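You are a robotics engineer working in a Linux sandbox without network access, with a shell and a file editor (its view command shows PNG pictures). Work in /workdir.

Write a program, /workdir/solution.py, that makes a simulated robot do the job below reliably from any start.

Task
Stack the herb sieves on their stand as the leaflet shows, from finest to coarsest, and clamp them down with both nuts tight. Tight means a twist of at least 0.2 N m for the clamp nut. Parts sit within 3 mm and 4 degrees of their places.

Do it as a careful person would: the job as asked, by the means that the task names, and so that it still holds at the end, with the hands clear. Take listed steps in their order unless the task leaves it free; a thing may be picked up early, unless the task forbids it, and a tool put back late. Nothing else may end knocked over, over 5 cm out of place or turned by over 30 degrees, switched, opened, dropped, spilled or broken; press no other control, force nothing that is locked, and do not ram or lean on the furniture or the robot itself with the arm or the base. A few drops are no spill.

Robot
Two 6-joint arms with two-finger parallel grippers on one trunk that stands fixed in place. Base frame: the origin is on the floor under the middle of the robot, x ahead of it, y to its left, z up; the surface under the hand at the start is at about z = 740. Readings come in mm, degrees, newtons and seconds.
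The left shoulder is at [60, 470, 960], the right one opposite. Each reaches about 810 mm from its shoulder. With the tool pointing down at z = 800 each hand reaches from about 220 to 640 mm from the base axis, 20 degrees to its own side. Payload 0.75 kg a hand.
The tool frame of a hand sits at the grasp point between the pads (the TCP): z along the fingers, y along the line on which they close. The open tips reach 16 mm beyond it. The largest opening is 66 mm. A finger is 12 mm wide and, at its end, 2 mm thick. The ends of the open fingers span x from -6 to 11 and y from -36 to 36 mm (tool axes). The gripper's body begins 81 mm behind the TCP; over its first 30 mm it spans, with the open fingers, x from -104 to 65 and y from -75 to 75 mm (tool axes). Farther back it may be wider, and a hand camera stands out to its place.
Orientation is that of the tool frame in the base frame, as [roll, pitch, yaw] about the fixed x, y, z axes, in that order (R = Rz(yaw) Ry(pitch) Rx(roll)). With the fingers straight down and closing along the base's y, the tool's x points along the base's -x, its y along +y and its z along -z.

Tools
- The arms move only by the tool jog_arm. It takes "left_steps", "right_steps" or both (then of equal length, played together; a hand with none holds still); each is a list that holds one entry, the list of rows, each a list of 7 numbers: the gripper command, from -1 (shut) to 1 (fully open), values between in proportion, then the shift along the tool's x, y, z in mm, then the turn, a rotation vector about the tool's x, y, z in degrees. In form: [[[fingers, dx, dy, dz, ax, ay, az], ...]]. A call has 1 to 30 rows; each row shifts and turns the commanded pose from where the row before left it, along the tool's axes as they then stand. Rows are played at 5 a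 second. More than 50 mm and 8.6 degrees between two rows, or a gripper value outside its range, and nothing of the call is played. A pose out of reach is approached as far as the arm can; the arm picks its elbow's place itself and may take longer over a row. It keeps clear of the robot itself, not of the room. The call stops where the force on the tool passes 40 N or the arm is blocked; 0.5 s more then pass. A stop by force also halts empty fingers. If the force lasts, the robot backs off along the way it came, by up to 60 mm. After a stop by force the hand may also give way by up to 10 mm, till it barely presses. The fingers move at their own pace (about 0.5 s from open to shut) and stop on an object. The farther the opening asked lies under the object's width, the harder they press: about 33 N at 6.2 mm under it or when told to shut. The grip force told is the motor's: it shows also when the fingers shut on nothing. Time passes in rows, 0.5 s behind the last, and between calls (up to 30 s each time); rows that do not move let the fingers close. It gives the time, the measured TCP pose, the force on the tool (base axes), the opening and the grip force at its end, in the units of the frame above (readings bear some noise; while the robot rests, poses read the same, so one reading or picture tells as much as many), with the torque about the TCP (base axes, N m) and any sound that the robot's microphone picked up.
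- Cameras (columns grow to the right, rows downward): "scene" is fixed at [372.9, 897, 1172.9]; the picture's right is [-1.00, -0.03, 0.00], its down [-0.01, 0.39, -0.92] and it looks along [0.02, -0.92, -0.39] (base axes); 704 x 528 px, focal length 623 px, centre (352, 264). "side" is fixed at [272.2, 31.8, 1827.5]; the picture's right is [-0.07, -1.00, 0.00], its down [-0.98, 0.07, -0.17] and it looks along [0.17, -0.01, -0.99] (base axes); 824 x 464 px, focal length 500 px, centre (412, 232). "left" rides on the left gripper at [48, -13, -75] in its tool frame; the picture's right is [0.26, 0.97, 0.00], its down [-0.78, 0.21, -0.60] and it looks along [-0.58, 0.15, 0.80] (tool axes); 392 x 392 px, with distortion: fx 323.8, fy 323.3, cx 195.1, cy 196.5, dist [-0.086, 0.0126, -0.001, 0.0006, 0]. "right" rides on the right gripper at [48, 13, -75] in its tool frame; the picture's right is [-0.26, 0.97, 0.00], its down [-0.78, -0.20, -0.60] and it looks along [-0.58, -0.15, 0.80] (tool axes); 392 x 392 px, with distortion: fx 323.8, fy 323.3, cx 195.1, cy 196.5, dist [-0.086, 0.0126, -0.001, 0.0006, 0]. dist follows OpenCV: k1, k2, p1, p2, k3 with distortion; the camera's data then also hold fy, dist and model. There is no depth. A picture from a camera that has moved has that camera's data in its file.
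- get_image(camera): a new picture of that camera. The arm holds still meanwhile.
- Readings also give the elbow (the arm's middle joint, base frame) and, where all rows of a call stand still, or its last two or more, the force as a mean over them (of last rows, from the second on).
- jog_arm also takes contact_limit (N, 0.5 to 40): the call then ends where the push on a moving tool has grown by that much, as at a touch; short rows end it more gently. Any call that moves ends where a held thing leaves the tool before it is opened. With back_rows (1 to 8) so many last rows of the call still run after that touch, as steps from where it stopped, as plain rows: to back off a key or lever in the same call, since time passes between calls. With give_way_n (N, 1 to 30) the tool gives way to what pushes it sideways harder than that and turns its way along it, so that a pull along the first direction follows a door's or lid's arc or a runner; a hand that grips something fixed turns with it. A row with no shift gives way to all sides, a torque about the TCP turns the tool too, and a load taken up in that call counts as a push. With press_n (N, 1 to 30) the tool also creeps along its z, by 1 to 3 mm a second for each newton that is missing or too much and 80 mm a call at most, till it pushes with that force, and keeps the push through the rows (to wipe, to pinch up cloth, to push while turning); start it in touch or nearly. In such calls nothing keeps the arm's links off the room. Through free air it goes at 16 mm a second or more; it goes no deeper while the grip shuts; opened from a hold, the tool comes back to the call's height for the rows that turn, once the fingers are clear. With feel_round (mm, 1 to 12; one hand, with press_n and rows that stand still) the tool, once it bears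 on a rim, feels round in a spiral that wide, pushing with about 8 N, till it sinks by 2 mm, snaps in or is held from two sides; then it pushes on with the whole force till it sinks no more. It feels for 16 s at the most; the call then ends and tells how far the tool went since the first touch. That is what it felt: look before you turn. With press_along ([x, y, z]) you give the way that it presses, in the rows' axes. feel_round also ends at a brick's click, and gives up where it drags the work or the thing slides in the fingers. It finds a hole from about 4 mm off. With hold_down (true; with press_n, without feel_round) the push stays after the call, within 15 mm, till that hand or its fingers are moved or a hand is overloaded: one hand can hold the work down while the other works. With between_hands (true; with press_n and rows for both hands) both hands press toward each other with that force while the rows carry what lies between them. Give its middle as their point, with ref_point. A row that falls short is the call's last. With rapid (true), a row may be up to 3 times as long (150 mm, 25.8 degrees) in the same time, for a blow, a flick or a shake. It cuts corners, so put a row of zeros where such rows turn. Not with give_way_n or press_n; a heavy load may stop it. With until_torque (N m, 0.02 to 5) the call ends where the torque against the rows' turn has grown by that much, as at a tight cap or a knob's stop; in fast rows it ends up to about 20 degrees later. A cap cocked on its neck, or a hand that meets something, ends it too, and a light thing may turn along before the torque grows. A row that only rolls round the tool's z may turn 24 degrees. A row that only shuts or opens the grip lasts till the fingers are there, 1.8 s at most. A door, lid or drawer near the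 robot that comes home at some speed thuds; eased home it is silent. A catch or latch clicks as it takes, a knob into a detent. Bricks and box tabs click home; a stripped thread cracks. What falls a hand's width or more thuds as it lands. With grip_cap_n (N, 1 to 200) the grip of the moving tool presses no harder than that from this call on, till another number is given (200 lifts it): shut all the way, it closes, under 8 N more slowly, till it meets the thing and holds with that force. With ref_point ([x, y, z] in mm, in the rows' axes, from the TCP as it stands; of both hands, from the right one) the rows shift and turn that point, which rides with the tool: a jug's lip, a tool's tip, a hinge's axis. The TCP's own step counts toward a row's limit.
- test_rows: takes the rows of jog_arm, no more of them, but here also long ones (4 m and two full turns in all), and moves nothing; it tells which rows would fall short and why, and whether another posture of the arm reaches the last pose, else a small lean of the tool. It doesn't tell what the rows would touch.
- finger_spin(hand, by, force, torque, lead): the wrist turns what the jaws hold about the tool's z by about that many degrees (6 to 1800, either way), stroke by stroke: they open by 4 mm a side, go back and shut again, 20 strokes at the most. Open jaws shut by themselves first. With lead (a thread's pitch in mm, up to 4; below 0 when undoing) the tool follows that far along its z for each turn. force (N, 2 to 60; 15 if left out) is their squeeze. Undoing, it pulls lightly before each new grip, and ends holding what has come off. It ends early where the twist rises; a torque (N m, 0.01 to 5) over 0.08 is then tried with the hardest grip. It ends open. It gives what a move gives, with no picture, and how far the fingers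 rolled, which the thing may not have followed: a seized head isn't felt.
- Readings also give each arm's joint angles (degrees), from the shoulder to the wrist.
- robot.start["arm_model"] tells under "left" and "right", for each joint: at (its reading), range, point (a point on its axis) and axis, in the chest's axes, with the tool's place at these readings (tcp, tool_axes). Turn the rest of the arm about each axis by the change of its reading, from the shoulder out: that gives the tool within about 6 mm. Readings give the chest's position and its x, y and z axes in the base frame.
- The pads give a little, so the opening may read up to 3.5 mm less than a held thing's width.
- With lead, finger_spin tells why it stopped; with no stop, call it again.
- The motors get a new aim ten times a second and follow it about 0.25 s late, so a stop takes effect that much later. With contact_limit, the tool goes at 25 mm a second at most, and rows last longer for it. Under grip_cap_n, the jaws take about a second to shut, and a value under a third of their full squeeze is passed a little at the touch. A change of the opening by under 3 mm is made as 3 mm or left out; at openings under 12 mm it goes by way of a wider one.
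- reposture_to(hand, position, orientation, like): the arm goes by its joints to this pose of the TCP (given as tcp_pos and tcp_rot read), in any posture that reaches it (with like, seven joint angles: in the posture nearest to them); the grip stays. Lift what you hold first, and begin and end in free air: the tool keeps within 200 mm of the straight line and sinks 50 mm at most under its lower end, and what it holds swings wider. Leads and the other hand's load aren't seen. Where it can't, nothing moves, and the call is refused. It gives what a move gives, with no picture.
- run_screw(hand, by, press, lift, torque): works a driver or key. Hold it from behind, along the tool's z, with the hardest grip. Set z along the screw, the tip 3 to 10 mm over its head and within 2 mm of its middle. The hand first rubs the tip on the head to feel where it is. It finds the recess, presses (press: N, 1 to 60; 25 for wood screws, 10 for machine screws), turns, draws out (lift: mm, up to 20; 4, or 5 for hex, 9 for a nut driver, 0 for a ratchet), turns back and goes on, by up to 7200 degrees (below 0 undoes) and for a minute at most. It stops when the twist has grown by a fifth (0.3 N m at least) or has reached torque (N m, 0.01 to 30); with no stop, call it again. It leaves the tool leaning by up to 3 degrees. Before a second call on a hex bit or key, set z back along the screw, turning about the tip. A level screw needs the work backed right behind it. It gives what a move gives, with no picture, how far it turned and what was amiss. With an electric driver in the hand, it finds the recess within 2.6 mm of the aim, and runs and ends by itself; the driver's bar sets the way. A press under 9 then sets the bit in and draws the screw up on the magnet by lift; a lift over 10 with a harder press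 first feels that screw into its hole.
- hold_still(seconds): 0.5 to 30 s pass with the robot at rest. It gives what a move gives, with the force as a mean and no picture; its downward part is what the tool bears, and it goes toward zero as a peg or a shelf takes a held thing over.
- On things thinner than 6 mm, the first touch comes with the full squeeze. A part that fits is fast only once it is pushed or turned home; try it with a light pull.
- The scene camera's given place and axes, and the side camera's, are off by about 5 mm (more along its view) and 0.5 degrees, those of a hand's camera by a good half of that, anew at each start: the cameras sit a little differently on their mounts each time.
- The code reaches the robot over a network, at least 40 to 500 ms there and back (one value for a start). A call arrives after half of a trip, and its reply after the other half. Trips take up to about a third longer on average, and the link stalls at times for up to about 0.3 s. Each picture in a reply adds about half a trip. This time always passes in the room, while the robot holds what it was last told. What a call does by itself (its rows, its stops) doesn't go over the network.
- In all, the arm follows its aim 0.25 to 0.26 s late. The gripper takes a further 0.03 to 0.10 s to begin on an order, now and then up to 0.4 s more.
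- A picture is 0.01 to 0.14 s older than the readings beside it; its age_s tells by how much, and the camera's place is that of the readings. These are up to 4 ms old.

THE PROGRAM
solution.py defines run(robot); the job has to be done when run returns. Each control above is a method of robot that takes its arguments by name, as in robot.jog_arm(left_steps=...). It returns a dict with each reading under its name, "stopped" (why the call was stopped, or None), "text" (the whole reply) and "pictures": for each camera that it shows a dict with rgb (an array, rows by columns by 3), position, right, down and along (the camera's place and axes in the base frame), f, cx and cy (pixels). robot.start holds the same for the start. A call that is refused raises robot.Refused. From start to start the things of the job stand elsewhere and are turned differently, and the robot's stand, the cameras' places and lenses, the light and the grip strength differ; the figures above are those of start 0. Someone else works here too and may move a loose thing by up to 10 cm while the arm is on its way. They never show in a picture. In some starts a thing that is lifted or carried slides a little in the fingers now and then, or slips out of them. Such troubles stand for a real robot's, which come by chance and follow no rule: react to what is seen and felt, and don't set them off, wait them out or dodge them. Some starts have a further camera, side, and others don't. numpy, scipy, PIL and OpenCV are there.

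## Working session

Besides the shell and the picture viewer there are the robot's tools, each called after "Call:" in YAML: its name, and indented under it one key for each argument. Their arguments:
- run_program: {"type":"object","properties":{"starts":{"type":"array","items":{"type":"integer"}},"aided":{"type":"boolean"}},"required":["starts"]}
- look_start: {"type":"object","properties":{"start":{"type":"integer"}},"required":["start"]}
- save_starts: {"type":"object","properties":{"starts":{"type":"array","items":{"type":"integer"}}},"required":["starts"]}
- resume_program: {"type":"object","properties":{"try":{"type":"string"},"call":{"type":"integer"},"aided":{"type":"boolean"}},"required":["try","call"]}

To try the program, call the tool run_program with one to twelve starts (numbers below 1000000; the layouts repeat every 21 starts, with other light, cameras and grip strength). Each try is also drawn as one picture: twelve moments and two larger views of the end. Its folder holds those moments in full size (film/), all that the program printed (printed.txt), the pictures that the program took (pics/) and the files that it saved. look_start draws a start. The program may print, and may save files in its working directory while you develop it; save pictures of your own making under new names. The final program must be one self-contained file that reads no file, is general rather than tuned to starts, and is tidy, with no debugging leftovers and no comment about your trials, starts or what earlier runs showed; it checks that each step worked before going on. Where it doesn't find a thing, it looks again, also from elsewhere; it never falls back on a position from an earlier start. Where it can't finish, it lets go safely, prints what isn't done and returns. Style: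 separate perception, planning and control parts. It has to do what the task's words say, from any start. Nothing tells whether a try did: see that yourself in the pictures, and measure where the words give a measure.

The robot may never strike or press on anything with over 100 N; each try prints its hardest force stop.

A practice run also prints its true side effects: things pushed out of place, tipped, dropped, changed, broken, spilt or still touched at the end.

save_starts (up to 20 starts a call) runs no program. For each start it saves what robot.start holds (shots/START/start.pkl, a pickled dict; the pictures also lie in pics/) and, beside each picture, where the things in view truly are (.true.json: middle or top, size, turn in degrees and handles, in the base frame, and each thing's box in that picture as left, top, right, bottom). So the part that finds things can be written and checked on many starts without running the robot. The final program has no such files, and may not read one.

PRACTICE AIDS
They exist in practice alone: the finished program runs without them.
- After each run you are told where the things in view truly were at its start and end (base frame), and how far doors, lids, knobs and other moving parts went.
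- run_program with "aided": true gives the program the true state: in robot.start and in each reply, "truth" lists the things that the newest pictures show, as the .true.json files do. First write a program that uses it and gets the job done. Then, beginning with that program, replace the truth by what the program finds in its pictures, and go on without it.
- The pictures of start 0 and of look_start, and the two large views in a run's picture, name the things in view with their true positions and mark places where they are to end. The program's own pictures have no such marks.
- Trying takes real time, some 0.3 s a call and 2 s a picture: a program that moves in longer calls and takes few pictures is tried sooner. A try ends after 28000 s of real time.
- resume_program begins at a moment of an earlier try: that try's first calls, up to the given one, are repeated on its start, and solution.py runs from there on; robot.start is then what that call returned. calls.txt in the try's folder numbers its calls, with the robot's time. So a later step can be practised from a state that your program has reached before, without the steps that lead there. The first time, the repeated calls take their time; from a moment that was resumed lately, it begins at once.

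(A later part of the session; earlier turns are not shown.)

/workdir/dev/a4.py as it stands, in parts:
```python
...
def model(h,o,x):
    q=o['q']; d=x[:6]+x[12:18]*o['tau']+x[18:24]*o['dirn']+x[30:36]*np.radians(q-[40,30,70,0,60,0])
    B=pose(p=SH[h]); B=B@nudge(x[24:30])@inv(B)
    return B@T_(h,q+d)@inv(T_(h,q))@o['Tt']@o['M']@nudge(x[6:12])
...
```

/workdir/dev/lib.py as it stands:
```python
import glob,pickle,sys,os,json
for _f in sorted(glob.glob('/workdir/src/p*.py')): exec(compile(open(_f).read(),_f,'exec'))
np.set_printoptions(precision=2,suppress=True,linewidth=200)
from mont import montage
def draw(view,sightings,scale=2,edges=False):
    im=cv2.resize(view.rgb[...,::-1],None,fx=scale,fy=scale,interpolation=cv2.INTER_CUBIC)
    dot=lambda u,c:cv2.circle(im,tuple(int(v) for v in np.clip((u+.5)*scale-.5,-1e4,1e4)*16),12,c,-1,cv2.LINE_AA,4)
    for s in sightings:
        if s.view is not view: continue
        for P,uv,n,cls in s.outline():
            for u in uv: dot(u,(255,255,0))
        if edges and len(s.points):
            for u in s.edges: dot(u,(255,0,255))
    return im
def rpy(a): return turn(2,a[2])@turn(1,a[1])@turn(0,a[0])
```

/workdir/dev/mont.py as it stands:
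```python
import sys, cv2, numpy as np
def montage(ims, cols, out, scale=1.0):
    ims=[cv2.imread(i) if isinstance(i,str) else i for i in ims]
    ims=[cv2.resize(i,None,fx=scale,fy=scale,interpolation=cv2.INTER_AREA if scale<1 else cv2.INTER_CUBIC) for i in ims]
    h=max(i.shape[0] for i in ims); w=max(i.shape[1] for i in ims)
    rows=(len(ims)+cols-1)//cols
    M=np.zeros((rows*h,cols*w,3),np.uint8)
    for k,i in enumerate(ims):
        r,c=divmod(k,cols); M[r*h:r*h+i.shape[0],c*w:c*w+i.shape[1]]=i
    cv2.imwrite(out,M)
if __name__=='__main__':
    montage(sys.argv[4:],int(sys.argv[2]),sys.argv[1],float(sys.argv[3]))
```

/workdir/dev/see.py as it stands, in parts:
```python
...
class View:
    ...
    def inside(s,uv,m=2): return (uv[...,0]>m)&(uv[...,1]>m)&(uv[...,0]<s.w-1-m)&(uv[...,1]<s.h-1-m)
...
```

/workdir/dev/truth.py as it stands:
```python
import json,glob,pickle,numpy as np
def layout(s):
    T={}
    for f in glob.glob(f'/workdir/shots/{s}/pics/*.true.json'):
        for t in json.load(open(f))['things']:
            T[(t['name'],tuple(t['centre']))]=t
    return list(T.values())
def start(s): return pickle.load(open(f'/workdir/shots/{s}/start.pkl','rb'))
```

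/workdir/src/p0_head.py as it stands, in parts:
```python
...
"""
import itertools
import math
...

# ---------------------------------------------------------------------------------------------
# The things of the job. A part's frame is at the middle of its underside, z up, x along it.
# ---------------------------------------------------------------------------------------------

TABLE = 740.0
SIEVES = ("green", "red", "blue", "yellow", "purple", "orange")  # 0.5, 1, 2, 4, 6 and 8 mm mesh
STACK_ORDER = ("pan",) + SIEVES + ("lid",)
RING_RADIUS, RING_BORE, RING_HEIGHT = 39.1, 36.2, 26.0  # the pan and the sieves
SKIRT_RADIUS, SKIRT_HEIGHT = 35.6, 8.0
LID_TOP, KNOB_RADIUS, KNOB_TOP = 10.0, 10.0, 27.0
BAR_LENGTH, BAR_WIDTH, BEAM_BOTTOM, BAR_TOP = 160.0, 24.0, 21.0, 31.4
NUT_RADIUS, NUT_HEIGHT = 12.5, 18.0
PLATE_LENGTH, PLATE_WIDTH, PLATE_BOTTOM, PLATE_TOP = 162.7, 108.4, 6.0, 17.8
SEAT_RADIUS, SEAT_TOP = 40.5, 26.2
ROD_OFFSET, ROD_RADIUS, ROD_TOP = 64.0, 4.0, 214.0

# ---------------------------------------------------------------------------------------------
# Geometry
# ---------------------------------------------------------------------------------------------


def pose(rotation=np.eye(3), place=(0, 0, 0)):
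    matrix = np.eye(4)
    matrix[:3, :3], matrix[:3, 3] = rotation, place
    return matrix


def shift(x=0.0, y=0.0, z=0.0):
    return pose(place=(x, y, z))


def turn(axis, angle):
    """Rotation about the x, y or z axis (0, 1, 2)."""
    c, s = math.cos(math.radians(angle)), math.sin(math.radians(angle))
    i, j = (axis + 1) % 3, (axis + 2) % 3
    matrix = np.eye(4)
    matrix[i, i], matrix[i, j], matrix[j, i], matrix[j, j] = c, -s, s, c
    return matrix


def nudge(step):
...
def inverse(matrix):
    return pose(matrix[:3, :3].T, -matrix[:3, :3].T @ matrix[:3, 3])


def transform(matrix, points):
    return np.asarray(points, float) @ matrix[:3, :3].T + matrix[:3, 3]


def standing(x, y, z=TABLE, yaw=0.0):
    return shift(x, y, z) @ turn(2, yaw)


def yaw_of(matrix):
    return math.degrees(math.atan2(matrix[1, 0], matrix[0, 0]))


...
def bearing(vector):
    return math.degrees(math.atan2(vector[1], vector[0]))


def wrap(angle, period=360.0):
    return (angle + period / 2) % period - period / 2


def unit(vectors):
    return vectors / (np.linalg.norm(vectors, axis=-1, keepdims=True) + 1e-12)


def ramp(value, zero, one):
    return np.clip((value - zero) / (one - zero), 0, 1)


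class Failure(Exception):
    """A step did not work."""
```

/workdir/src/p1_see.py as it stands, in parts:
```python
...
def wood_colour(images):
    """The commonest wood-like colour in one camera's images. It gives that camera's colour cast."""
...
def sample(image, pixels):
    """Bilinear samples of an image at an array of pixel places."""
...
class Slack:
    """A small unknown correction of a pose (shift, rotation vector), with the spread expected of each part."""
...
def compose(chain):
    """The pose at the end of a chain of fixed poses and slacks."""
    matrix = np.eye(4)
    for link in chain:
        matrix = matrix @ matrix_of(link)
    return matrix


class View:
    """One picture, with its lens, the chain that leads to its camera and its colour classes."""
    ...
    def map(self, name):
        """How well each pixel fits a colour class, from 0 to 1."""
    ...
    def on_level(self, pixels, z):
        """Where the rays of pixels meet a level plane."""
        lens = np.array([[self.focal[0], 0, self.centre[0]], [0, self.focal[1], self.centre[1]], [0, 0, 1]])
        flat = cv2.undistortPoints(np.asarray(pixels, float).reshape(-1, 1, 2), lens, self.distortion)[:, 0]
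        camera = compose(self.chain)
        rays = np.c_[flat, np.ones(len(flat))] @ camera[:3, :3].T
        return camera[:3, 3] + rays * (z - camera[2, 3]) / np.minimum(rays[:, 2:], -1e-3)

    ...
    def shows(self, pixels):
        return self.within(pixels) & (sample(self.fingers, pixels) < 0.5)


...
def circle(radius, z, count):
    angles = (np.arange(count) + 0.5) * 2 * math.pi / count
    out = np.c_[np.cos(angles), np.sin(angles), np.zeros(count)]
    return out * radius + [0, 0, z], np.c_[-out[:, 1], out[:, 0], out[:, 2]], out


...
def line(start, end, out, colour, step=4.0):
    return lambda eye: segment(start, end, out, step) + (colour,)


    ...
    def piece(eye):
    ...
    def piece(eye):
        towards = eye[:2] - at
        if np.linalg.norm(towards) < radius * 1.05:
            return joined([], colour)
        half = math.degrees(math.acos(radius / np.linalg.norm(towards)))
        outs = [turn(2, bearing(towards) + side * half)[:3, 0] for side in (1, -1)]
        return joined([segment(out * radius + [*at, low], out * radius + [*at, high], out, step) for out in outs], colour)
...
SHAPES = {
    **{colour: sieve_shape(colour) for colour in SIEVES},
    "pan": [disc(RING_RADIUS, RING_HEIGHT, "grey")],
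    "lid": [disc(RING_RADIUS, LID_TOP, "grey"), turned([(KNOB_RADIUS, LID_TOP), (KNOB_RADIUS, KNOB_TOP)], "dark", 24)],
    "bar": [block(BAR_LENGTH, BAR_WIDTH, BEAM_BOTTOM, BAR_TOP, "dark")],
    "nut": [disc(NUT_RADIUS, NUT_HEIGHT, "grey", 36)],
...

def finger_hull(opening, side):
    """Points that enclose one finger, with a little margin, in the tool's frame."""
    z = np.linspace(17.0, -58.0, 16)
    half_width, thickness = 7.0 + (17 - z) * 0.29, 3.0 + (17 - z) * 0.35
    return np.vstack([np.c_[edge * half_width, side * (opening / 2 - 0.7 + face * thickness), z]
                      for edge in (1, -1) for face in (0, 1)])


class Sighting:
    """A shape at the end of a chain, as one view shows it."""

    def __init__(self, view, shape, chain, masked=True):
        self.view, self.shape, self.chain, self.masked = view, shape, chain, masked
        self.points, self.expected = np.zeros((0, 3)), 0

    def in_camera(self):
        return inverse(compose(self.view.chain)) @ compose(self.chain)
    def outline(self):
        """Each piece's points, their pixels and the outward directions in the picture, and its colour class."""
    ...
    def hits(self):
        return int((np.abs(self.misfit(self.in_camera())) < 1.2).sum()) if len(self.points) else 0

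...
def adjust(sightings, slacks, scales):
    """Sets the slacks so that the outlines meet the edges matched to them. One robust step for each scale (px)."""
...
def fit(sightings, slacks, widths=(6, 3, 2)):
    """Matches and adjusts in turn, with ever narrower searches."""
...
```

View /workdir/v/a.png

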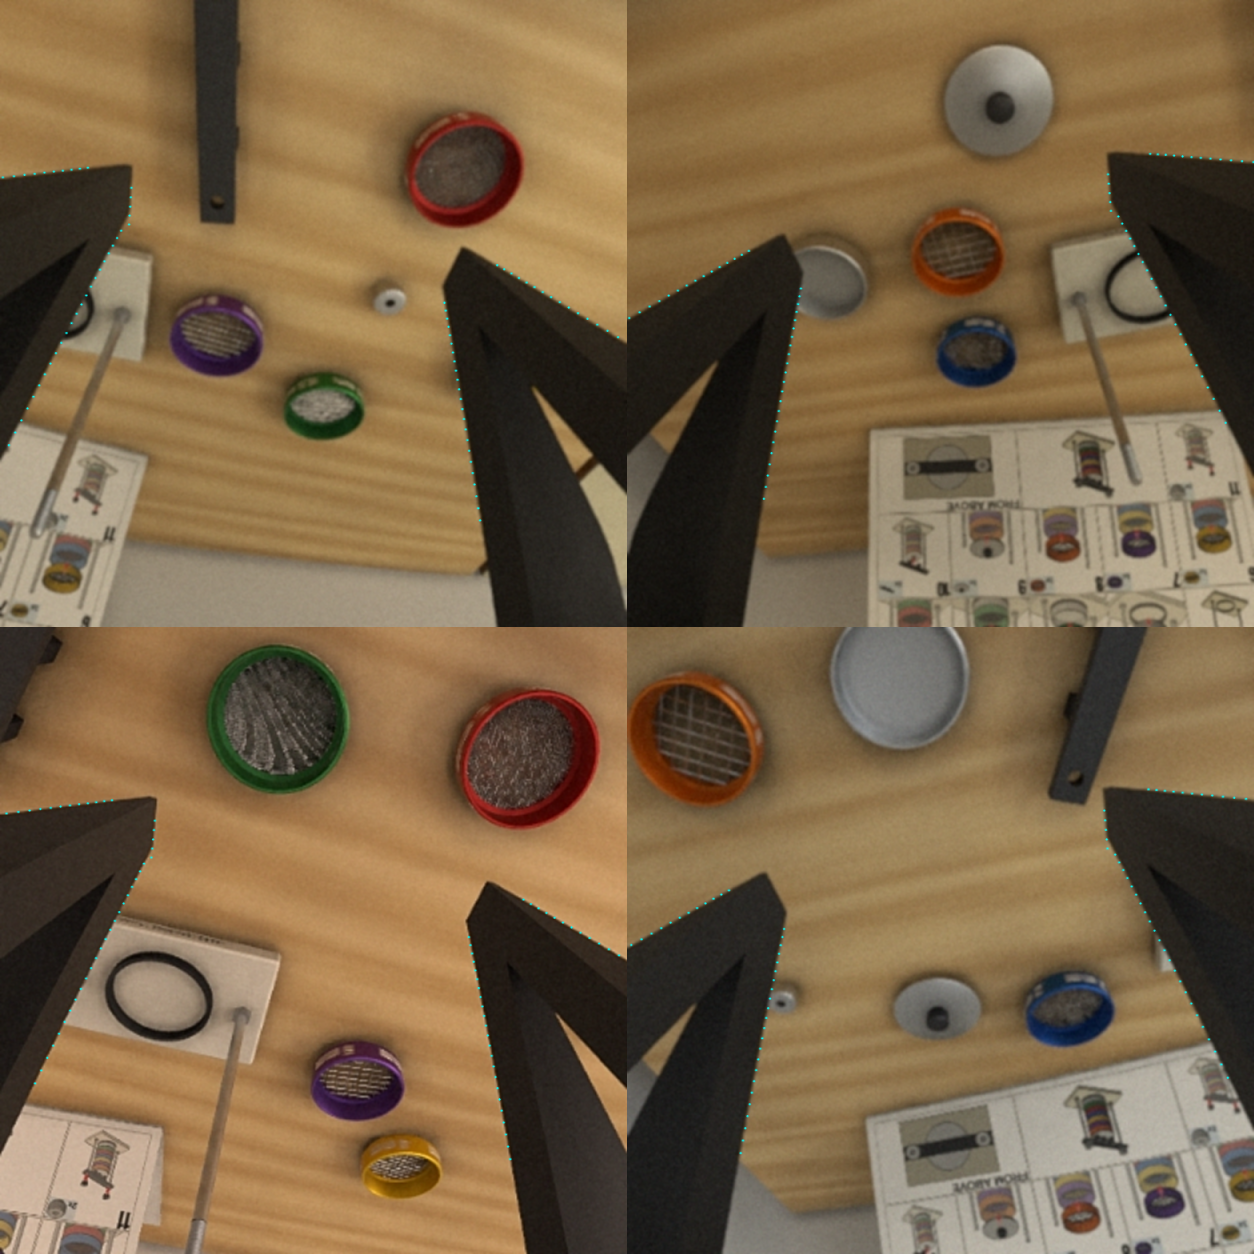

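```bash
cd /workdir && python3 - <<'E'
s=open('src/p1_see.py').read()
a=s.index("def finger_hull"); b=s.index("class Sighting")
s=s[:a]+'''def finger_section(z):
    """A finger's front edge, back edge (tool x) and thickness at a place along the tool."""
    return -2.4 - 0.35 * (FINGER_TIP - z), 7.2 + 0.21 * (FINGER_TIP - z), 3.0 + 0.41 * (FINGER_TIP - z)


def finger_hull(opening, side):
    """Points that enclose one finger, with a little margin, in the tool's frame."""
    z = np.linspace(FINGER_TIP + 0.7, -58.0, 16)
    front, back, thickness = finger_section(z)
    return np.vstack([np.c_[x, side * (opening / 2 + y) + 0 * z, z]
                      for x in (front - 0.8, back + 0.8) for y in (-0.7, thickness + 3)])


def finger_shape(opening):
    """The two long edges of each finger that the hand's own camera sees against the table."""
    edges = [((-3.3, 0.45, 13.4), (-18.5, 4.6, -30.2), (-1, -1, 0)), ((7.8, 6.6, 12.8), (17.2, 24.9, -32.0), (1, 1, 0))]
    aside = np.array([0, opening / 2, 0])
    return [line((start + aside) * mirror, (end + aside) * mirror, out * mirror, "dark", 2.0)
            for start, end, out in edges for mirror in np.array([[1, 1, 1], [1, -1, 1]])]


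'''+s[b:]
s+='''# ---------------------------------------------------------------------------------------------
# Perception: finding the things
# ---------------------------------------------------------------------------------------------

BLOBS = {  # the colour class that gives a thing away, and the height and width of that patch
    **{colour: (colour, 16.0, 2 * RING_RADIUS) for colour in SIEVES},
    "pan": ("grey", RING_HEIGHT, 2 * RING_RADIUS), "lid": ("grey", LID_TOP, 2 * RING_RADIUS),
    "nut": ("grey", NUT_HEIGHT, 2 * NUT_RADIUS), "bar": ("dark", BAR_TOP - 5, BAR_LENGTH * 0.8),
    "stand": ("dark", SEAT_TOP - 4, 2 * SEAT_RADIUS)}
OBLONG = ("bar", "stand")


def seeds(view, kind):
    """Rough poses on the table of the patches that could be this kind of thing."""
    colour, height, width = BLOBS[kind]
    mask = ((view.map(colour) > 0.5) & (view.fingers < 0.5)).astype(np.uint8)
    stats = cv2.connectedComponentsWithStats(cv2.morphologyEx(mask, cv2.MORPH_CLOSE, np.ones((3, 3))))[2][1:]
    for left, top, columns, rows, area in stats:
        place = view.on_level([[left + columns / 2, top + rows / 2]], TABLE + height)[0]
        distance = np.linalg.norm(place - compose(view.chain)[:3, 3])
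        size = width * view.focal[0] / distance
        if distance < 800 and 0.45 < max(columns, rows) / size < 1.9 and area > 0.04 * size ** 2:
            yield standing(place[0], place[1])


def slide_to_colours(view, shape, guess, reach, scales=(1.0,), yaws=(0.0,)):
    """The pose near a guess at which the outline best encloses its colours. Reach is in mm."""
    camera = compose(view.chain)
    middle = transform(inverse(camera), guess[:3, 3])
    reach = min(reach * view.focal[0] / max(middle[2], 30.0), 90.0)
    band = max(1.5, reach / 10)
    moves = np.stack(np.meshgrid(*[np.linspace(-reach, reach, 15)] * 2), -1).reshape(-1, 2)
    best_score, best = -1.0, guess
    for yaw, scale in itertools.product(yaws, scales):
        trial = guess @ turn(2, yaw)
        trial[:3, 3] = transform(camera, middle / scale)
        score = np.zeros(len(moves))
        for _, pixels, normals, colour in Sighting(view, shape, [trial]).outline():
            if colour and len(pixels):
                probes, out = moves[:, None] + pixels[::2], band * normals[::2]
                member = view.map(colour)
                score += (sample(member, probes - out) * (1 - sample(member, probes + out)) * view.shows(probes)).sum(1)
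        if score.max() > best_score:
            best_score, best = score.max(), trial
            aside = np.append(moves[score.argmax()] / view.focal * middle[2], 0)
            best[:3, 3] = transform(camera, (middle + aside) / scale)
    return best


def looks_real(sighting, kind):
    """Whether enough of a fitted outline was found, with the table round it and the right inside."""
    view, pieces = sighting.view, list(sighting.outline())
    whole = sum(len(piece[0]) for piece in pieces)
    if sighting.expected < 0.5 * whole or sighting.hits() < max(14, 0.55 * sighting.expected):
        return False
    _, pixels, normals, _ = pieces[0]
    outside = pixels + normals * max(3.0, 0.08 * np.ptp(pixels, axis=0).max())
    if sample(view.map("wood"), outside)[view.shows(outside)].sum() < 0.2 * len(pixels):
        return False
    if kind in ("pan", "lid"):
        middle = view.pixels(transform(compose(sighting.chain), circle(5.0, KNOB_TOP - 3, 8)[0]))
        return view.shows(middle).all() and (sample(view.map("dark"), middle).mean() > 0.5) == (kind == "lid")
    return True


def sight(view, kind, guess, reach, calibrated=True, any_yaw=False):
    """Fits one thing that stands on the table near a guess. Gives the sighting, or None."""
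    yaws = (np.arange(0, 180, 7.5) if any_yaw else (-6, 0, 6)) if kind in OBLONG else (0,)
    found = slide_to_colours(view, SHAPES[kind], guess, reach, (1.0,) if calibrated else (0.87, 1.0, 1.15), yaws)
    if calibrated:
        eye, ray = compose(view.chain)[:3, 3], found[:3, 3] - compose(view.chain)[:3, 3]
        found[:3, 3] = eye + ray * (guess[2, 3] - eye[2]) / min(ray[2], -1.0)
    loose = (1.0, 0.3, 0.3) if calibrated else (30.0, 4.0, 4.0)
    slack = Slack(25, 25, *loose, 8 * (kind in OBLONG))
    sighting = Sighting(view, SHAPES[kind], [found, slack])
    fit([sighting], [slack], (8, 5, 3, 2))
    return sighting if looks_real(sighting, kind) and abs(slack.value[2]) < 4 * loose[0] else None


def detect(view, kinds, calibrated=True):
    """All sightings of these kinds of things on the table in a view, as (kind, sighting)."""
    found = []
    for kind in kinds:
        for guess in seeds(view, kind):
            sighting = sight(view, kind, guess, 0.35 * BLOBS[kind][2], calibrated, any_yaw=True)
            if sighting and not any(kind == other and apart(place_of(sighting), place_of(seen)) < 15 for other, seen in found):
                found.append((kind, sighting))
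    return found


def place_of(sighting):
    return compose(sighting.chain)


def apart(a, b):
    return math.hypot(a[0, 3] - b[0, 3], a[1, 3] - b[1, 3])


def level(matrix, z=TABLE):
    return standing(matrix[0, 3], matrix[1, 3], z, yaw_of(matrix))


def agreeing(sightings, radius):
    """Groups sightings by place, the best supported group first."""
    groups = []
    while sightings:
        near = [[b for b in sightings if apart(place_of(a), place_of(b)) < radius] for a in sightings]
        groups.append(sorted(max(near, key=lambda group: sum(s.hits() for s in group)), key=Sighting.hits, reverse=True))
        sightings = [s for s in sightings if s not in groups[-1]]
    return groups


def calibrate(views, arm_slacks, kinds, calibrated):
    """Fits the arms' errors and the things' places to all views at once. Gives (kind, pose) of what was found."""
    seen = [pair for view in views for pair in detect(view, kinds, calibrated)]
    things, sightings, slacks = [], [], arm_slacks + [link for view in views for link in view.hand[-2:-1]]
    for kind in kinds:
        groups = agreeing([s for k, s in seen if k == kind], 20 if calibrated else 150)
        for group in groups[:2 if kind == "nut" else 1]:
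            chain = [level(place_of(group[0])), Slack(60, 60, 0, 0, 0, 10 * (kind in OBLONG))]
            for sighting in group:
                if kind in OBLONG:
                    half_turns = round(wrap(yaw_of(place_of(sighting)) - yaw_of(chain[0])) / 180)
                else:
                    half_turns = (yaw_of(place_of(sighting)) - yaw_of(chain[0])) / 180
                sighting.points = transform(turn(2, 180 * half_turns), sighting.points)
                sighting.chain = chain
            things.append((kind, chain))
            sightings += group
            slacks.append(chain[1])
    adjust(sightings, slacks, (4, 2) if calibrated else (200, 60, 20, 8, 4, 2))
    if calibrated:
        fit(sightings, slacks, (3, 2))
    return [(kind, compose(chain)) for kind, chain in things], sightings


'''
open('src/p1_see.py','w').write(s)
s=open('src/p0_head.py').read()
s=s.replace('''ROD_OFFSET, ROD_RADIUS, ROD_TOP = 64.0, 4.0, 214.0
''','''ROD_OFFSET, ROD_RADIUS, ROD_TOP = 64.0, 4.0, 214.0

# The robot
SHOULDER = np.array([60.0, 470.0, 0.0])  # the left one, from the chest
UPPER_ARM, FOREARM, HAND, ELBOW_SET = 305.9, 300.0, 199.7, 11.3
FINGER_TIP, WIDE_OPEN = 16.0, 66.0
''')
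open('src/p0_head.py','w').write(s)
E
cat > src/p2_plan.py <<'E'
# ---------------------------------------------------------------------------------------------
# Planning: the arm's kinematics and shape
# ---------------------------------------------------------------------------------------------

JOINT_AXES = (2, 1, 1, 0, 1, 0)
JOINT_LOW = np.array([-150.0, -60.0, 24.0, -120.0, 10.0, -165.0])
JOINT_HIGH = np.array([150.0, 66.0, 165.0, 120.0, 116.0, 165.0])
LINKS = [np.eye(4), np.eye(4),
         turn(1, ELBOW_SET) @ shift(z=UPPER_ARM) @ turn(1, -ELBOW_SET - 90), shift(x=FOREARM), np.eye(4), np.eye(4)]
FLANGE = turn(1, 90)
TOOL_DOWN = np.diag([-1.0, 1.0, -1.0, 1.0])
GAZE = unit(np.array([-0.42, 0.12, 0.9]))  # from the left camera through the gap between the open fingers


def tool_pose(place, heading, tilt):
    """The tool with its closing axis level. It points down, and by tilt outwards along heading."""
    return shift(*place) @ turn(2, heading) @ turn(1, -tilt) @ TOOL_DOWN


def joint_frames(shoulder, joints):
    frames = [shift(*shoulder)]
    for link, axis, angle in zip(LINKS, JOINT_AXES, joints):
        frames.append(frames[-1] @ link @ turn(axis, angle))
    return frames[1:]


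def forward(shoulder, joints):
    return joint_frames(shoulder, joints)[-1] @ FLANGE @ shift(z=HAND)


def backward(shoulder, tool):
    """The joints that bring the tool to a pose, with elbow and wrist bent the usual way; None if too far."""
    wrist = tool[:3, 3] - HAND * tool[:3, 2] - shoulder
    distance = np.linalg.norm(wrist)
    if not 60 < distance < UPPER_ARM + FOREARM - 0.5:
        return None
    at_shoulder = math.degrees(math.acos((UPPER_ARM ** 2 + distance ** 2 - FOREARM ** 2) / (2 * UPPER_ARM * distance)))
    at_elbow = math.degrees(math.acos((UPPER_ARM ** 2 + FOREARM ** 2 - distance ** 2) / (2 * UPPER_ARM * FOREARM)))
    swing = bearing(wrist)
    lift = math.degrees(math.acos(wrist[2] / distance)) - at_shoulder - ELBOW_SET
    bend = 180 - at_elbow + ELBOW_SET
    rest = (turn(2, swing) @ turn(1, lift + bend - 90)).T @ tool @ FLANGE.T
    return np.array([swing, lift, bend, bearing([-rest[2, 0], rest[1, 0]]),
                     math.degrees(math.acos(np.clip(rest[0, 0], -1, 1))), bearing([rest[0, 2], rest[0, 1]])])


def finger_balls(opening):
    """Balls (x, y, z, radius) that fill the fingers, in the tool's frame."""
    balls = []
    for z in (13.5, 8, 1, -8, -19, -32, -46, -58):
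        front, back, thickness = finger_section(z)
        radius = min(thickness / 2, 14.0)
        balls += [(x, side * (opening / 2 + radius), z, radius + 0.5)
                  for x in (front + radius, back - radius) for side in (1, -1)]
    return np.array(balls)


def body_balls(side):
    """Balls that fill the rest of the hand: the rail, both cameras and the wrist."""
    balls = [(x, y, -83, 18) for x in (-8, 8) for y in range(-60, 61, 20)]
    balls += [(x, y, -98, 13) for x in (-25, 25) for y in (-30, 0, 30)]
    balls += [(53, -13 * side, -80, 17), (32, -8 * side, -88, 10), (-50, 0, -128, 18), (-8, 0, -120, 35)]
    balls += [(-5, 0, -160, 43), (0, 0, -200, 43)] + [(x, y, z, 23) for x, z in ((-100, -118), (-78, -126)) for y in (-8, 8)]
    return np.array(balls, float)


def part_balls(kind):
    """Balls that fill a carried part, in its own frame."""
    if kind == "nut":
        return np.array([(0, 0, 9, 13.0)])
    if kind == "bar":
        return np.array([(x, 0, 25, 12.0) for x in range(-68, 69, 17)] + [(x, 0, 11, 12.0) for x in (-25, 25)])
    return np.c_[circle(RING_RADIUS - 12, 12.0, 12)[0], np.full(12, 13.0)]


def moved_balls(matrix, balls):
    return np.c_[transform(matrix, balls[:, :3]), balls[:, 3]]


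class Kinematics:
    """One arm's true geometry: the nominal one with the errors that the calibration finds."""

    def __init__(self, side, chest, mount):
        self.side, self.nominal_shoulder = side, chest + SHOULDER * [1, side, 1]
        self.base = Slack(20, 10, 10, 0, 0, 0)
        self.zeros = [Slack(0, 0, 0, *np.eye(3)[axis] * spread) for axis, spread in zip(JOINT_AXES, (1, 0.7, 0.7, 4, 4, 4))]
        self.mount = [Slack(2.5, 2.5, 2.5, 0.3, 0.3, 0.3), mount]
        self.body = body_balls(side)

    def slacks(self):
        return [self.base, *self.zeros, self.mount[0]]

    def shoulder(self):
        return self.nominal_shoulder + self.base.value[:3]

    def offsets(self):
        return np.array([zero.value[3 + axis] for zero, axis in zip(self.zeros, JOINT_AXES)])

    def chain(self, read_joints, read_tool):
        """The chain to the tool for one reading. Its last slack is the play that the calibration leaves."""
        chain = [shift(*self.nominal_shoulder), self.base]
        for link, axis, angle, zero in zip(LINKS, JOINT_AXES, read_joints, self.zeros):
            chain += [link @ turn(axis, angle), zero]
        finer = inverse(forward(self.nominal_shoulder, read_joints)) @ read_tool
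        return chain + [FLANGE, Slack(0.5, 0.5, 0.5, 0.12, 0.12, 0.12), shift(z=HAND) @ finer]

    def tool(self, joints):
        return forward(self.shoulder(), joints)

    def solve(self, tool, spare=0.0):
        """The true joints for a tool pose, or None where they would come within spare of their limits."""
        joints = backward(self.shoulder(), tool)
        if joints is None:
            return None
        read = joints - self.offsets()
        return joints if (read > JOINT_LOW + spare).all() and (read < JOINT_HIGH - spare).all() else None

    def balls(self, joints, opening, load=None):
        """The balls of the fingers with their load (balls in the tool's frame), and those of the hand and arm."""
        frames = joint_frames(self.shoulder(), joints)
        tool = frames[-1] @ FLANGE @ shift(z=HAND)
        shoulder, elbow, wrist = (frames[k][:3, 3] for k in (1, 2, 3))
        limbs = [(*(wrist + (elbow - wrist) * t), 44 if t < 0.4 else 34) for t in np.linspace(0.15, 1, 7)]
        limbs += [(*(elbow + (shoulder - elbow) * t), 34) for t in (0.15, 0.3, 0.45, 0.6)]
        fingers = finger_balls(opening) if load is None else np.vstack([finger_balls(opening), load])
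        return moved_balls(tool, fingers), np.vstack([moved_balls(tool, self.body), limbs])

    def gazing(self, target, distance, heading, tilt):
        """The tool pose from which the hand's camera sees a point between the fingers."""
        tool = tool_pose((0, 0, 0), heading, tilt)
        ahead = compose(self.mount)[:3, 3] + GAZE * [1, self.side, 1] * distance
        return shift(*(target - transform(tool, ahead))) @ tool


# ---------------------------------------------------------------------------------------------
# Planning: what stands in the way, and paths round it
# ---------------------------------------------------------------------------------------------

CELL = 10.0
GRID = np.stack(np.meshgrid(np.arange(150, 1000, CELL), np.arange(-900, 900, CELL), indexing="ij"), -1)
PLATFORM_FRONT, PLATFORM_DROP = 195.0, 122.0  # the robot's platform, from the base axis and under the shoulders
OPEN_GROUND = 430.0  # nothing tall stands nearer to the robot than this
TALL = 280.0


def cell_of(places):
    cells = np.round((np.asarray(places)[..., :2] - GRID[0, 0]) / CELL).astype(int)
    return tuple(np.moveaxis(np.clip(cells, 0, np.array(GRID.shape[:2]) - 1), -1, 0))


class Thing:
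    def __init__(self, kind, place):
        self.kind, self.place, self.fitted = kind, place, False

    def posts(self):
        """Upright cylinders (x, y, radius, top) that cover the thing."""
        if self.kind == "bar":
            posts = [(x, 0, 15, BAR_TOP) for x in range(-70, 71, 14)]
        elif self.kind == "stand":
            posts = [(x, y, 26, PLATE_TOP + 5) for x in (-62, -21, 21, 62) for y in (-35, 0, 35)]
            posts += [(0, 0, SEAT_RADIUS, SEAT_TOP)] + [(x, 0, ROD_RADIUS, ROD_TOP) for x in (-ROD_OFFSET, ROD_OFFSET)]
        elif self.kind == "lid":
            posts = [(0, 0, RING_RADIUS, LID_TOP), (0, 0, KNOB_RADIUS, KNOB_TOP)]
        else:
            posts = [(0, 0, NUT_RADIUS, NUT_HEIGHT) if self.kind == "nut" else (0, 0, RING_RADIUS, RING_HEIGHT)]
        posts = np.array(posts, float)
        return np.c_[transform(level(self.place), posts[:, :3] * [1, 1, 0])[:, :2], posts[:, 2], posts[:, 3] + self.place[2, 3]]


def posts_of(things):
    return np.vstack([thing.posts() for thing in things] + [[(-1e4, 0, 1, 0)]])


def gap_to_posts(balls, posts):
    aside = np.hypot(balls[:, None, 0] - posts[:, 0], balls[:, None, 1] - posts[:, 1]) - posts[:, 2]
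    above = balls[:, None, 2] - posts[:, 3]
    return (np.where((aside > 0) & (above > 0), np.hypot(aside, above), np.maximum(aside, above)) - balls[:, None, 3]).min()


def gap_between(balls, others):
    return (np.linalg.norm(balls[:, None, :3] - others[:, :3], axis=2) - balls[:, None, 3] - others[:, 3]).min()


class World:
    """The things found so far, and which of the table is known to be clear."""

    def __init__(self):
        self.things = []
        self.to_edge = np.zeros(GRID.shape[:2])
        self.to_tall = OPEN_GROUND - GRID[..., 0]
        self.tall_top = TABLE + ROD_TOP

    def one(self, kind):
        return next((thing for thing in self.things if thing.kind == kind), None)

    def map_table(self, views):
        """Takes for table what was seen as wood or lies by a known thing. The rest may be tall, like the leaflet."""
        floor = np.dstack([GRID, np.full(GRID.shape[:2], TABLE)])
        clear = np.zeros(GRID.shape[:2], bool)
        for view in views:
            pixels, ahead = view.pixels(floor), transform(inverse(compose(view.chain)), floor)[..., 2] > 50
            clear |= ahead & view.shows(pixels) & (sample(cv2.blur(view.map("wood"), (5, 5)), pixels) > 0.7)
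        for x, y, radius, _ in posts_of(self.things):
            clear |= np.hypot(GRID[..., 0] - x, GRID[..., 1] - y) < radius + 15
        unknown = ndimage.binary_opening(np.pad(~clear, 4, constant_values=True), np.ones((7, 7)))[4:-4, 4:-4]
        self.to_edge = ndimage.distance_transform_edt(~unknown) * CELL
        tall = unknown & (GRID[..., 0] > OPEN_GROUND)
        self.to_tall = (ndimage.distance_transform_edt(~tall) - ndimage.distance_transform_edt(tall)) * CELL
        self.tall_top = TABLE + TALL

    def free_spots(self, radius, without=()):
        """Places on the table with this much room round them."""
        posts = posts_of([thing for thing in self.things if thing not in without])
        room = (np.linalg.norm(GRID[:, :, None] - posts[:, :2], axis=3) - posts[:, 2]).min(2)
        return GRID[(np.minimum(room, self.to_edge - CELL) > radius) & (GRID[..., 0] > PLATFORM_FRONT + radius + 30)]


class Space:
    """The room that one arm has: the world and the other arm, less the things that its fingers are to touch."""

    def __init__(self, world, model, others, opening, load=None, touching=None, carried=None):
        self.world, self.model, self.others, self.opening, self.load = world, model, others, opening, load
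        things = [thing for thing in world.things if thing is not carried]
        self.posts = posts_of(things)
        self.finger_posts = posts_of([thing for thing in things if thing not in (touching or ())])
        self.touches_table = touching is not None

    def gap(self, joints):
        """The least distance of the arm from anything."""
        fingers, body = self.model.balls(joints, self.opening, self.load)
        balls = np.vstack([fingers, body])
        low = body if self.touches_table else balls
        platform = np.maximum(balls[:, 0] - PLATFORM_FRONT, balls[:, 2] - self.model.nominal_shoulder[2] + PLATFORM_DROP)
        tall = np.maximum(self.world.to_tall[cell_of(balls)], balls[:, 2] - self.world.tall_top)
        gaps = [gap_to_posts(fingers, self.finger_posts), gap_to_posts(body, self.posts), (low[:, 2] - low[:, 3]).min() - TABLE,
                (np.minimum(platform - 10, tall) - balls[:, 3]).min()]
        if self.others is not None:
            gaps.append(gap_between(balls, self.others) - 15)
        return min(gaps)

    def cost(self, tools, least=4.0):
        """How awkward a series of tool poses is; infinite if one is out of reach or too near to something."""
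        postures = [self.model.solve(tool, spare=4.0) for tool in tools]
        if any(joints is None for joints in postures):
            return math.inf
        gap = math.inf
        for joints in postures:
            gap = min(gap, self.gap(joints))
            if gap < least:
                return math.inf
        _, _, bend, roll, pitch, spin = postures[0]
        strain = ramp(bend, 60, 28) ** 2 + ramp(pitch, 35, 12) ** 2 + (roll / 90) ** 2 + 0.5 * (spin / 120) ** 2
        return strain + 3 * ramp(gap, 24, 0) ** 2

    def travel(self, start, end):
        """About how far the hand moves between two postures."""
        return float(np.linalg.norm((end - start) * [9, 8, 6, 2.5, 3.5, 2]))

    def route(self, start, goal, margin=22.0):
        """The postures to pass on a clear way from start to goal."""
        ends = [(joints, self.gap(joints) - 2) for joints in (start, goal)]

        def clear(a, b):
            for t in np.linspace(0, 1, int(self.travel(a, b) / 18) + 2)[1:]:
                joints = a + (b - a) * t
                if self.gap(joints) < min(margin, *(gap + 0.12 * self.travel(end, joints) for end, gap in ends)):
                    return False
            return True

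        if clear(start, goal):
            return [goal]
        nodes = [start, goal] + self.detours(start, goal)
        reached, edges = {}, [(0.0, 0.0, 0, 0)]
        while edges:
            _, length, node, before = heapq.heappop(edges)
            if node in reached or (node and not clear(nodes[before], nodes[node])):
                continue
            reached[node] = reached[before] + [nodes[node]] if node else []
            if node == 1:
                return reached[node]
            for other, joints in enumerate(nodes):
                total = length + self.travel(nodes[node], joints) + 40
                if other not in reached:
                    heapq.heappush(edges, (total + self.travel(joints, goal), total, other, node))
        if margin > 10:
            return self.route(start, goal, margin / 2)
        raise Failure("there is no clear way for the arm")

    def detours(self, start, goal):
        """Postures above and behind the start, the goal and the middle of the way."""
        postures = []
        for joints in (start, goal, (start + goal) / 2):
            tool = self.model.tool(joints)
            inward = unit((self.model.shoulder() - tool[:3, 3]) * [1, 1, 0])
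            for way, back, up in itertools.product((inward, [-1, 0, 0]), (0, 60, 150), (0, 40, 100, 180, 270)):
                posture = self.model.solve(shift(*np.multiply(way, back)) @ shift(z=up) @ tool)
                if posture is not None and (back or (up and way is inward)) and self.gap(posture) > 10:
                    postures.append(posture)
        return postures


# ---------------------------------------------------------------------------------------------
# Planning: grips
# ---------------------------------------------------------------------------------------------

GRASPS = {  # height of the fingertips, the part's top, the gripped width and the opening to come with
    "ring": (12.0, RING_HEIGHT, RING_RADIUS - RING_BORE, 22.0),
    "lid": (LID_TOP + 3.5, KNOB_TOP, 2 * KNOB_RADIUS, 42.0),
    "bar": (BEAM_BOTTOM - 4, BAR_TOP, BAR_WIDTH, 46.0),
    "nut": (5.0, NUT_HEIGHT, 2 * NUT_RADIUS, 46.0)}
TILTS = (0, 10, 20, 28, 35, 41, 46, 51, 56)
LIFT = 50.0


class Grip:
    """How a hand holds a kind of part: the tool's tilt, and for a ring the side whose wall is pinched."""

    def __init__(self, kind, tilt, side):
        self.kind, self.tilt, self.side = kind, tilt, side
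        floor, top, self.width, self.opening = GRASPS.get(kind, GRASPS["ring"])
        tool = tool_pose((0, 0, 0), 0, tilt)
        z = np.linspace(FINGER_TIP, -30, 47)
        edges = transform(tool, np.vstack([np.c_[x, 0 * z, z] for x in finger_section(z)[:2]]))
        lowest = edges[edges[:, 2].argmin()]
        patch = edges[edges[:, 2] < lowest[2] + top - floor, 0]
        ahead = (patch.min() + patch.max()) / 2 if side else (lowest[0] - 2) * ramp(tilt, 0, 30)
        self.tool = shift(-ahead, -side * (RING_RADIUS + RING_BORE) / 2, floor - lowest[2]) @ tool

    def at(self, place, heading):
        """The tool's pose on a part that stands at a place."""
        return level(place, place[2, 3]) @ turn(2, heading - yaw_of(place)) @ self.tool

    def load(self):
        return moved_balls(inverse(self.tool), part_balls(self.kind))

    def headings(self, model, place):
        if self.kind == "bar":
            return [yaw_of(place), yaw_of(place) + 180]
        return bearing(place[:3, 3] - model.shoulder()) + np.arange(-72, 73, 8)

    def best(self, space, place, way):
        """The least awkward heading at a place, as (cost, tool pose). The way holds the shifts passed before."""
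        tools = [self.at(place, heading) for heading in self.headings(space.model, place)]
        options = [(space.cost([tool] + [shift(*step) @ tool for step in way]), tool) for tool in tools]
        return min(options, key=lambda option: option[0])


def grips_for(kind):
    return [Grip(kind, tilt, side) for tilt in TILTS for side in ((0,) if kind in GRASPS else (1, -1))]


E
sed -i 's/^import itertools$/import heapq\nimport itertools/' src/p0_head.py
cat > dev/t1.py <<'E'
from lib import *
import truth,time
def cam(p):
    u,_,v=np.linalg.svd(np.array([p['right'],p['down'],p['along']],float).T); return pose(u@v,p['position'])
run=sys.argv[1]
log=pickle.load(open(f'/workdir/runs/{run}/log.pkl','rb')); st=log[0][2]; K={}; P=[]
tool=lambda rd,h:shift(*rd[h+'_tcp_pos'])@rpy(rd[h+'_tcp_rot'])
for h,s in(('left',1),('right',-1)): K[h]=Kinematics(s,np.array([0,0,960.]),inverse(tool(st,h))@cam(st['pictures'][h]))
for n,k,o in log:
    if 'left_tcp_pos' in o: rd=o
    if n=='get_image' and not rd['stopped']: P.append((k['camera'],o['pictures'][k['camera']],rd))
P=[p for h in K for p in [p for p in P if p[0]==h][::2][:10]]
wood={h:wood_colour([p['rgb'] for k,p,_ in P if k==h]) for h in K}
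def mk():
  V=[]
  for h,p,rd in P:
    m=K[h]; q=np.delete(rd[h+'_joint angles'],2)*[-m.side,1,1,-m.side,1,-m.side]
    V.append(View(p,wood[h],m.chain(q,cam(p)@inverse(m.mount[1])),m.mount,66))
  return V
t=time.time(); V=mk(); A=K['left'].slacks()+K['right'].slacks()
for kinds,c in((SIEVES,False),(list(SHAPES),True)):
    T,S=calibrate(V,A,kinds,c); print('t',time.time()-t,len(S))
    for h in K: print(h,K[h].offsets(),K[h].base.value[:3],K[h].mount[0].value)
    for k,p in T:
        c=[np.array(x['centre'][:2])-p[:2,3] for x in st['truth'] if k in x['name']]; print('  ',k,min(c,key=np.linalg.norm),round(yaw_of(p)),sum(s.shape is SHAPES[k] for s in S),end=';')
    print()
montage([draw(v,S,1) for v in V],5,'/workdir/v/a.png',.8)
E
cd dev && python3 t1.py 007_start9
```

```text
t 4.951254606246948 31
left [-2.15 -0.52 -0.01 -0.64  0.45 -0.93] [22.75  2.6  -3.79] [ 7.06 -2.48 -4.45 -0.07 -0.07 -0.01]
right [-2.93  0.02 -0.2   0.7  -1.61 -1.65] [-24.11  -0.4    3.13] [-3.66  3.93  6.27  0.34 -0.22 -0.01]
   green [-8.63  6.61] 0 3;   red [-15.33  14.16] 0 5;   blue [ 9.62 21.85] 0 4;   yellow [-20.78  22.33] 0 4;   purple [-13.69  25.57] 0 7;   orange [ 0.58 20.42] 0 8;
t 30.811277151107788 62
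left [-0.14  0.1  -0.17 -0.74  0.43 -1.36] [ 5.24 -0.46  1.59] [ 5.75 -2.58 -1.73  0.15 -0.21 -0.01]
right [-0.21  0.01  0.39  0.58 -1.82 -1.37] [-4.   -3.99  0.91] [-6.    1.16  2.87  0.01 -0.35 -0.01]
   green [-2.46  2.5 ] 0 3;   red [-3.02  3.51] 0 5;   blue [0.06 4.42] 0 4;   yellow [-4.38  5.2 ] 0 4;   purple [-3.31  5.05] 0 6;   orange [-1.37  3.98] 0 7;   pan [-0.68  3.14] 0 5;   lid [-0.25  4.31] 0 9;   bar [-0.75  2.65] 11 4;   nut [-2.43  2.5 ] 0 5;   nut [-1.51  2.19] 0 5;   stand [-1.74  3.47] 90 10;
```

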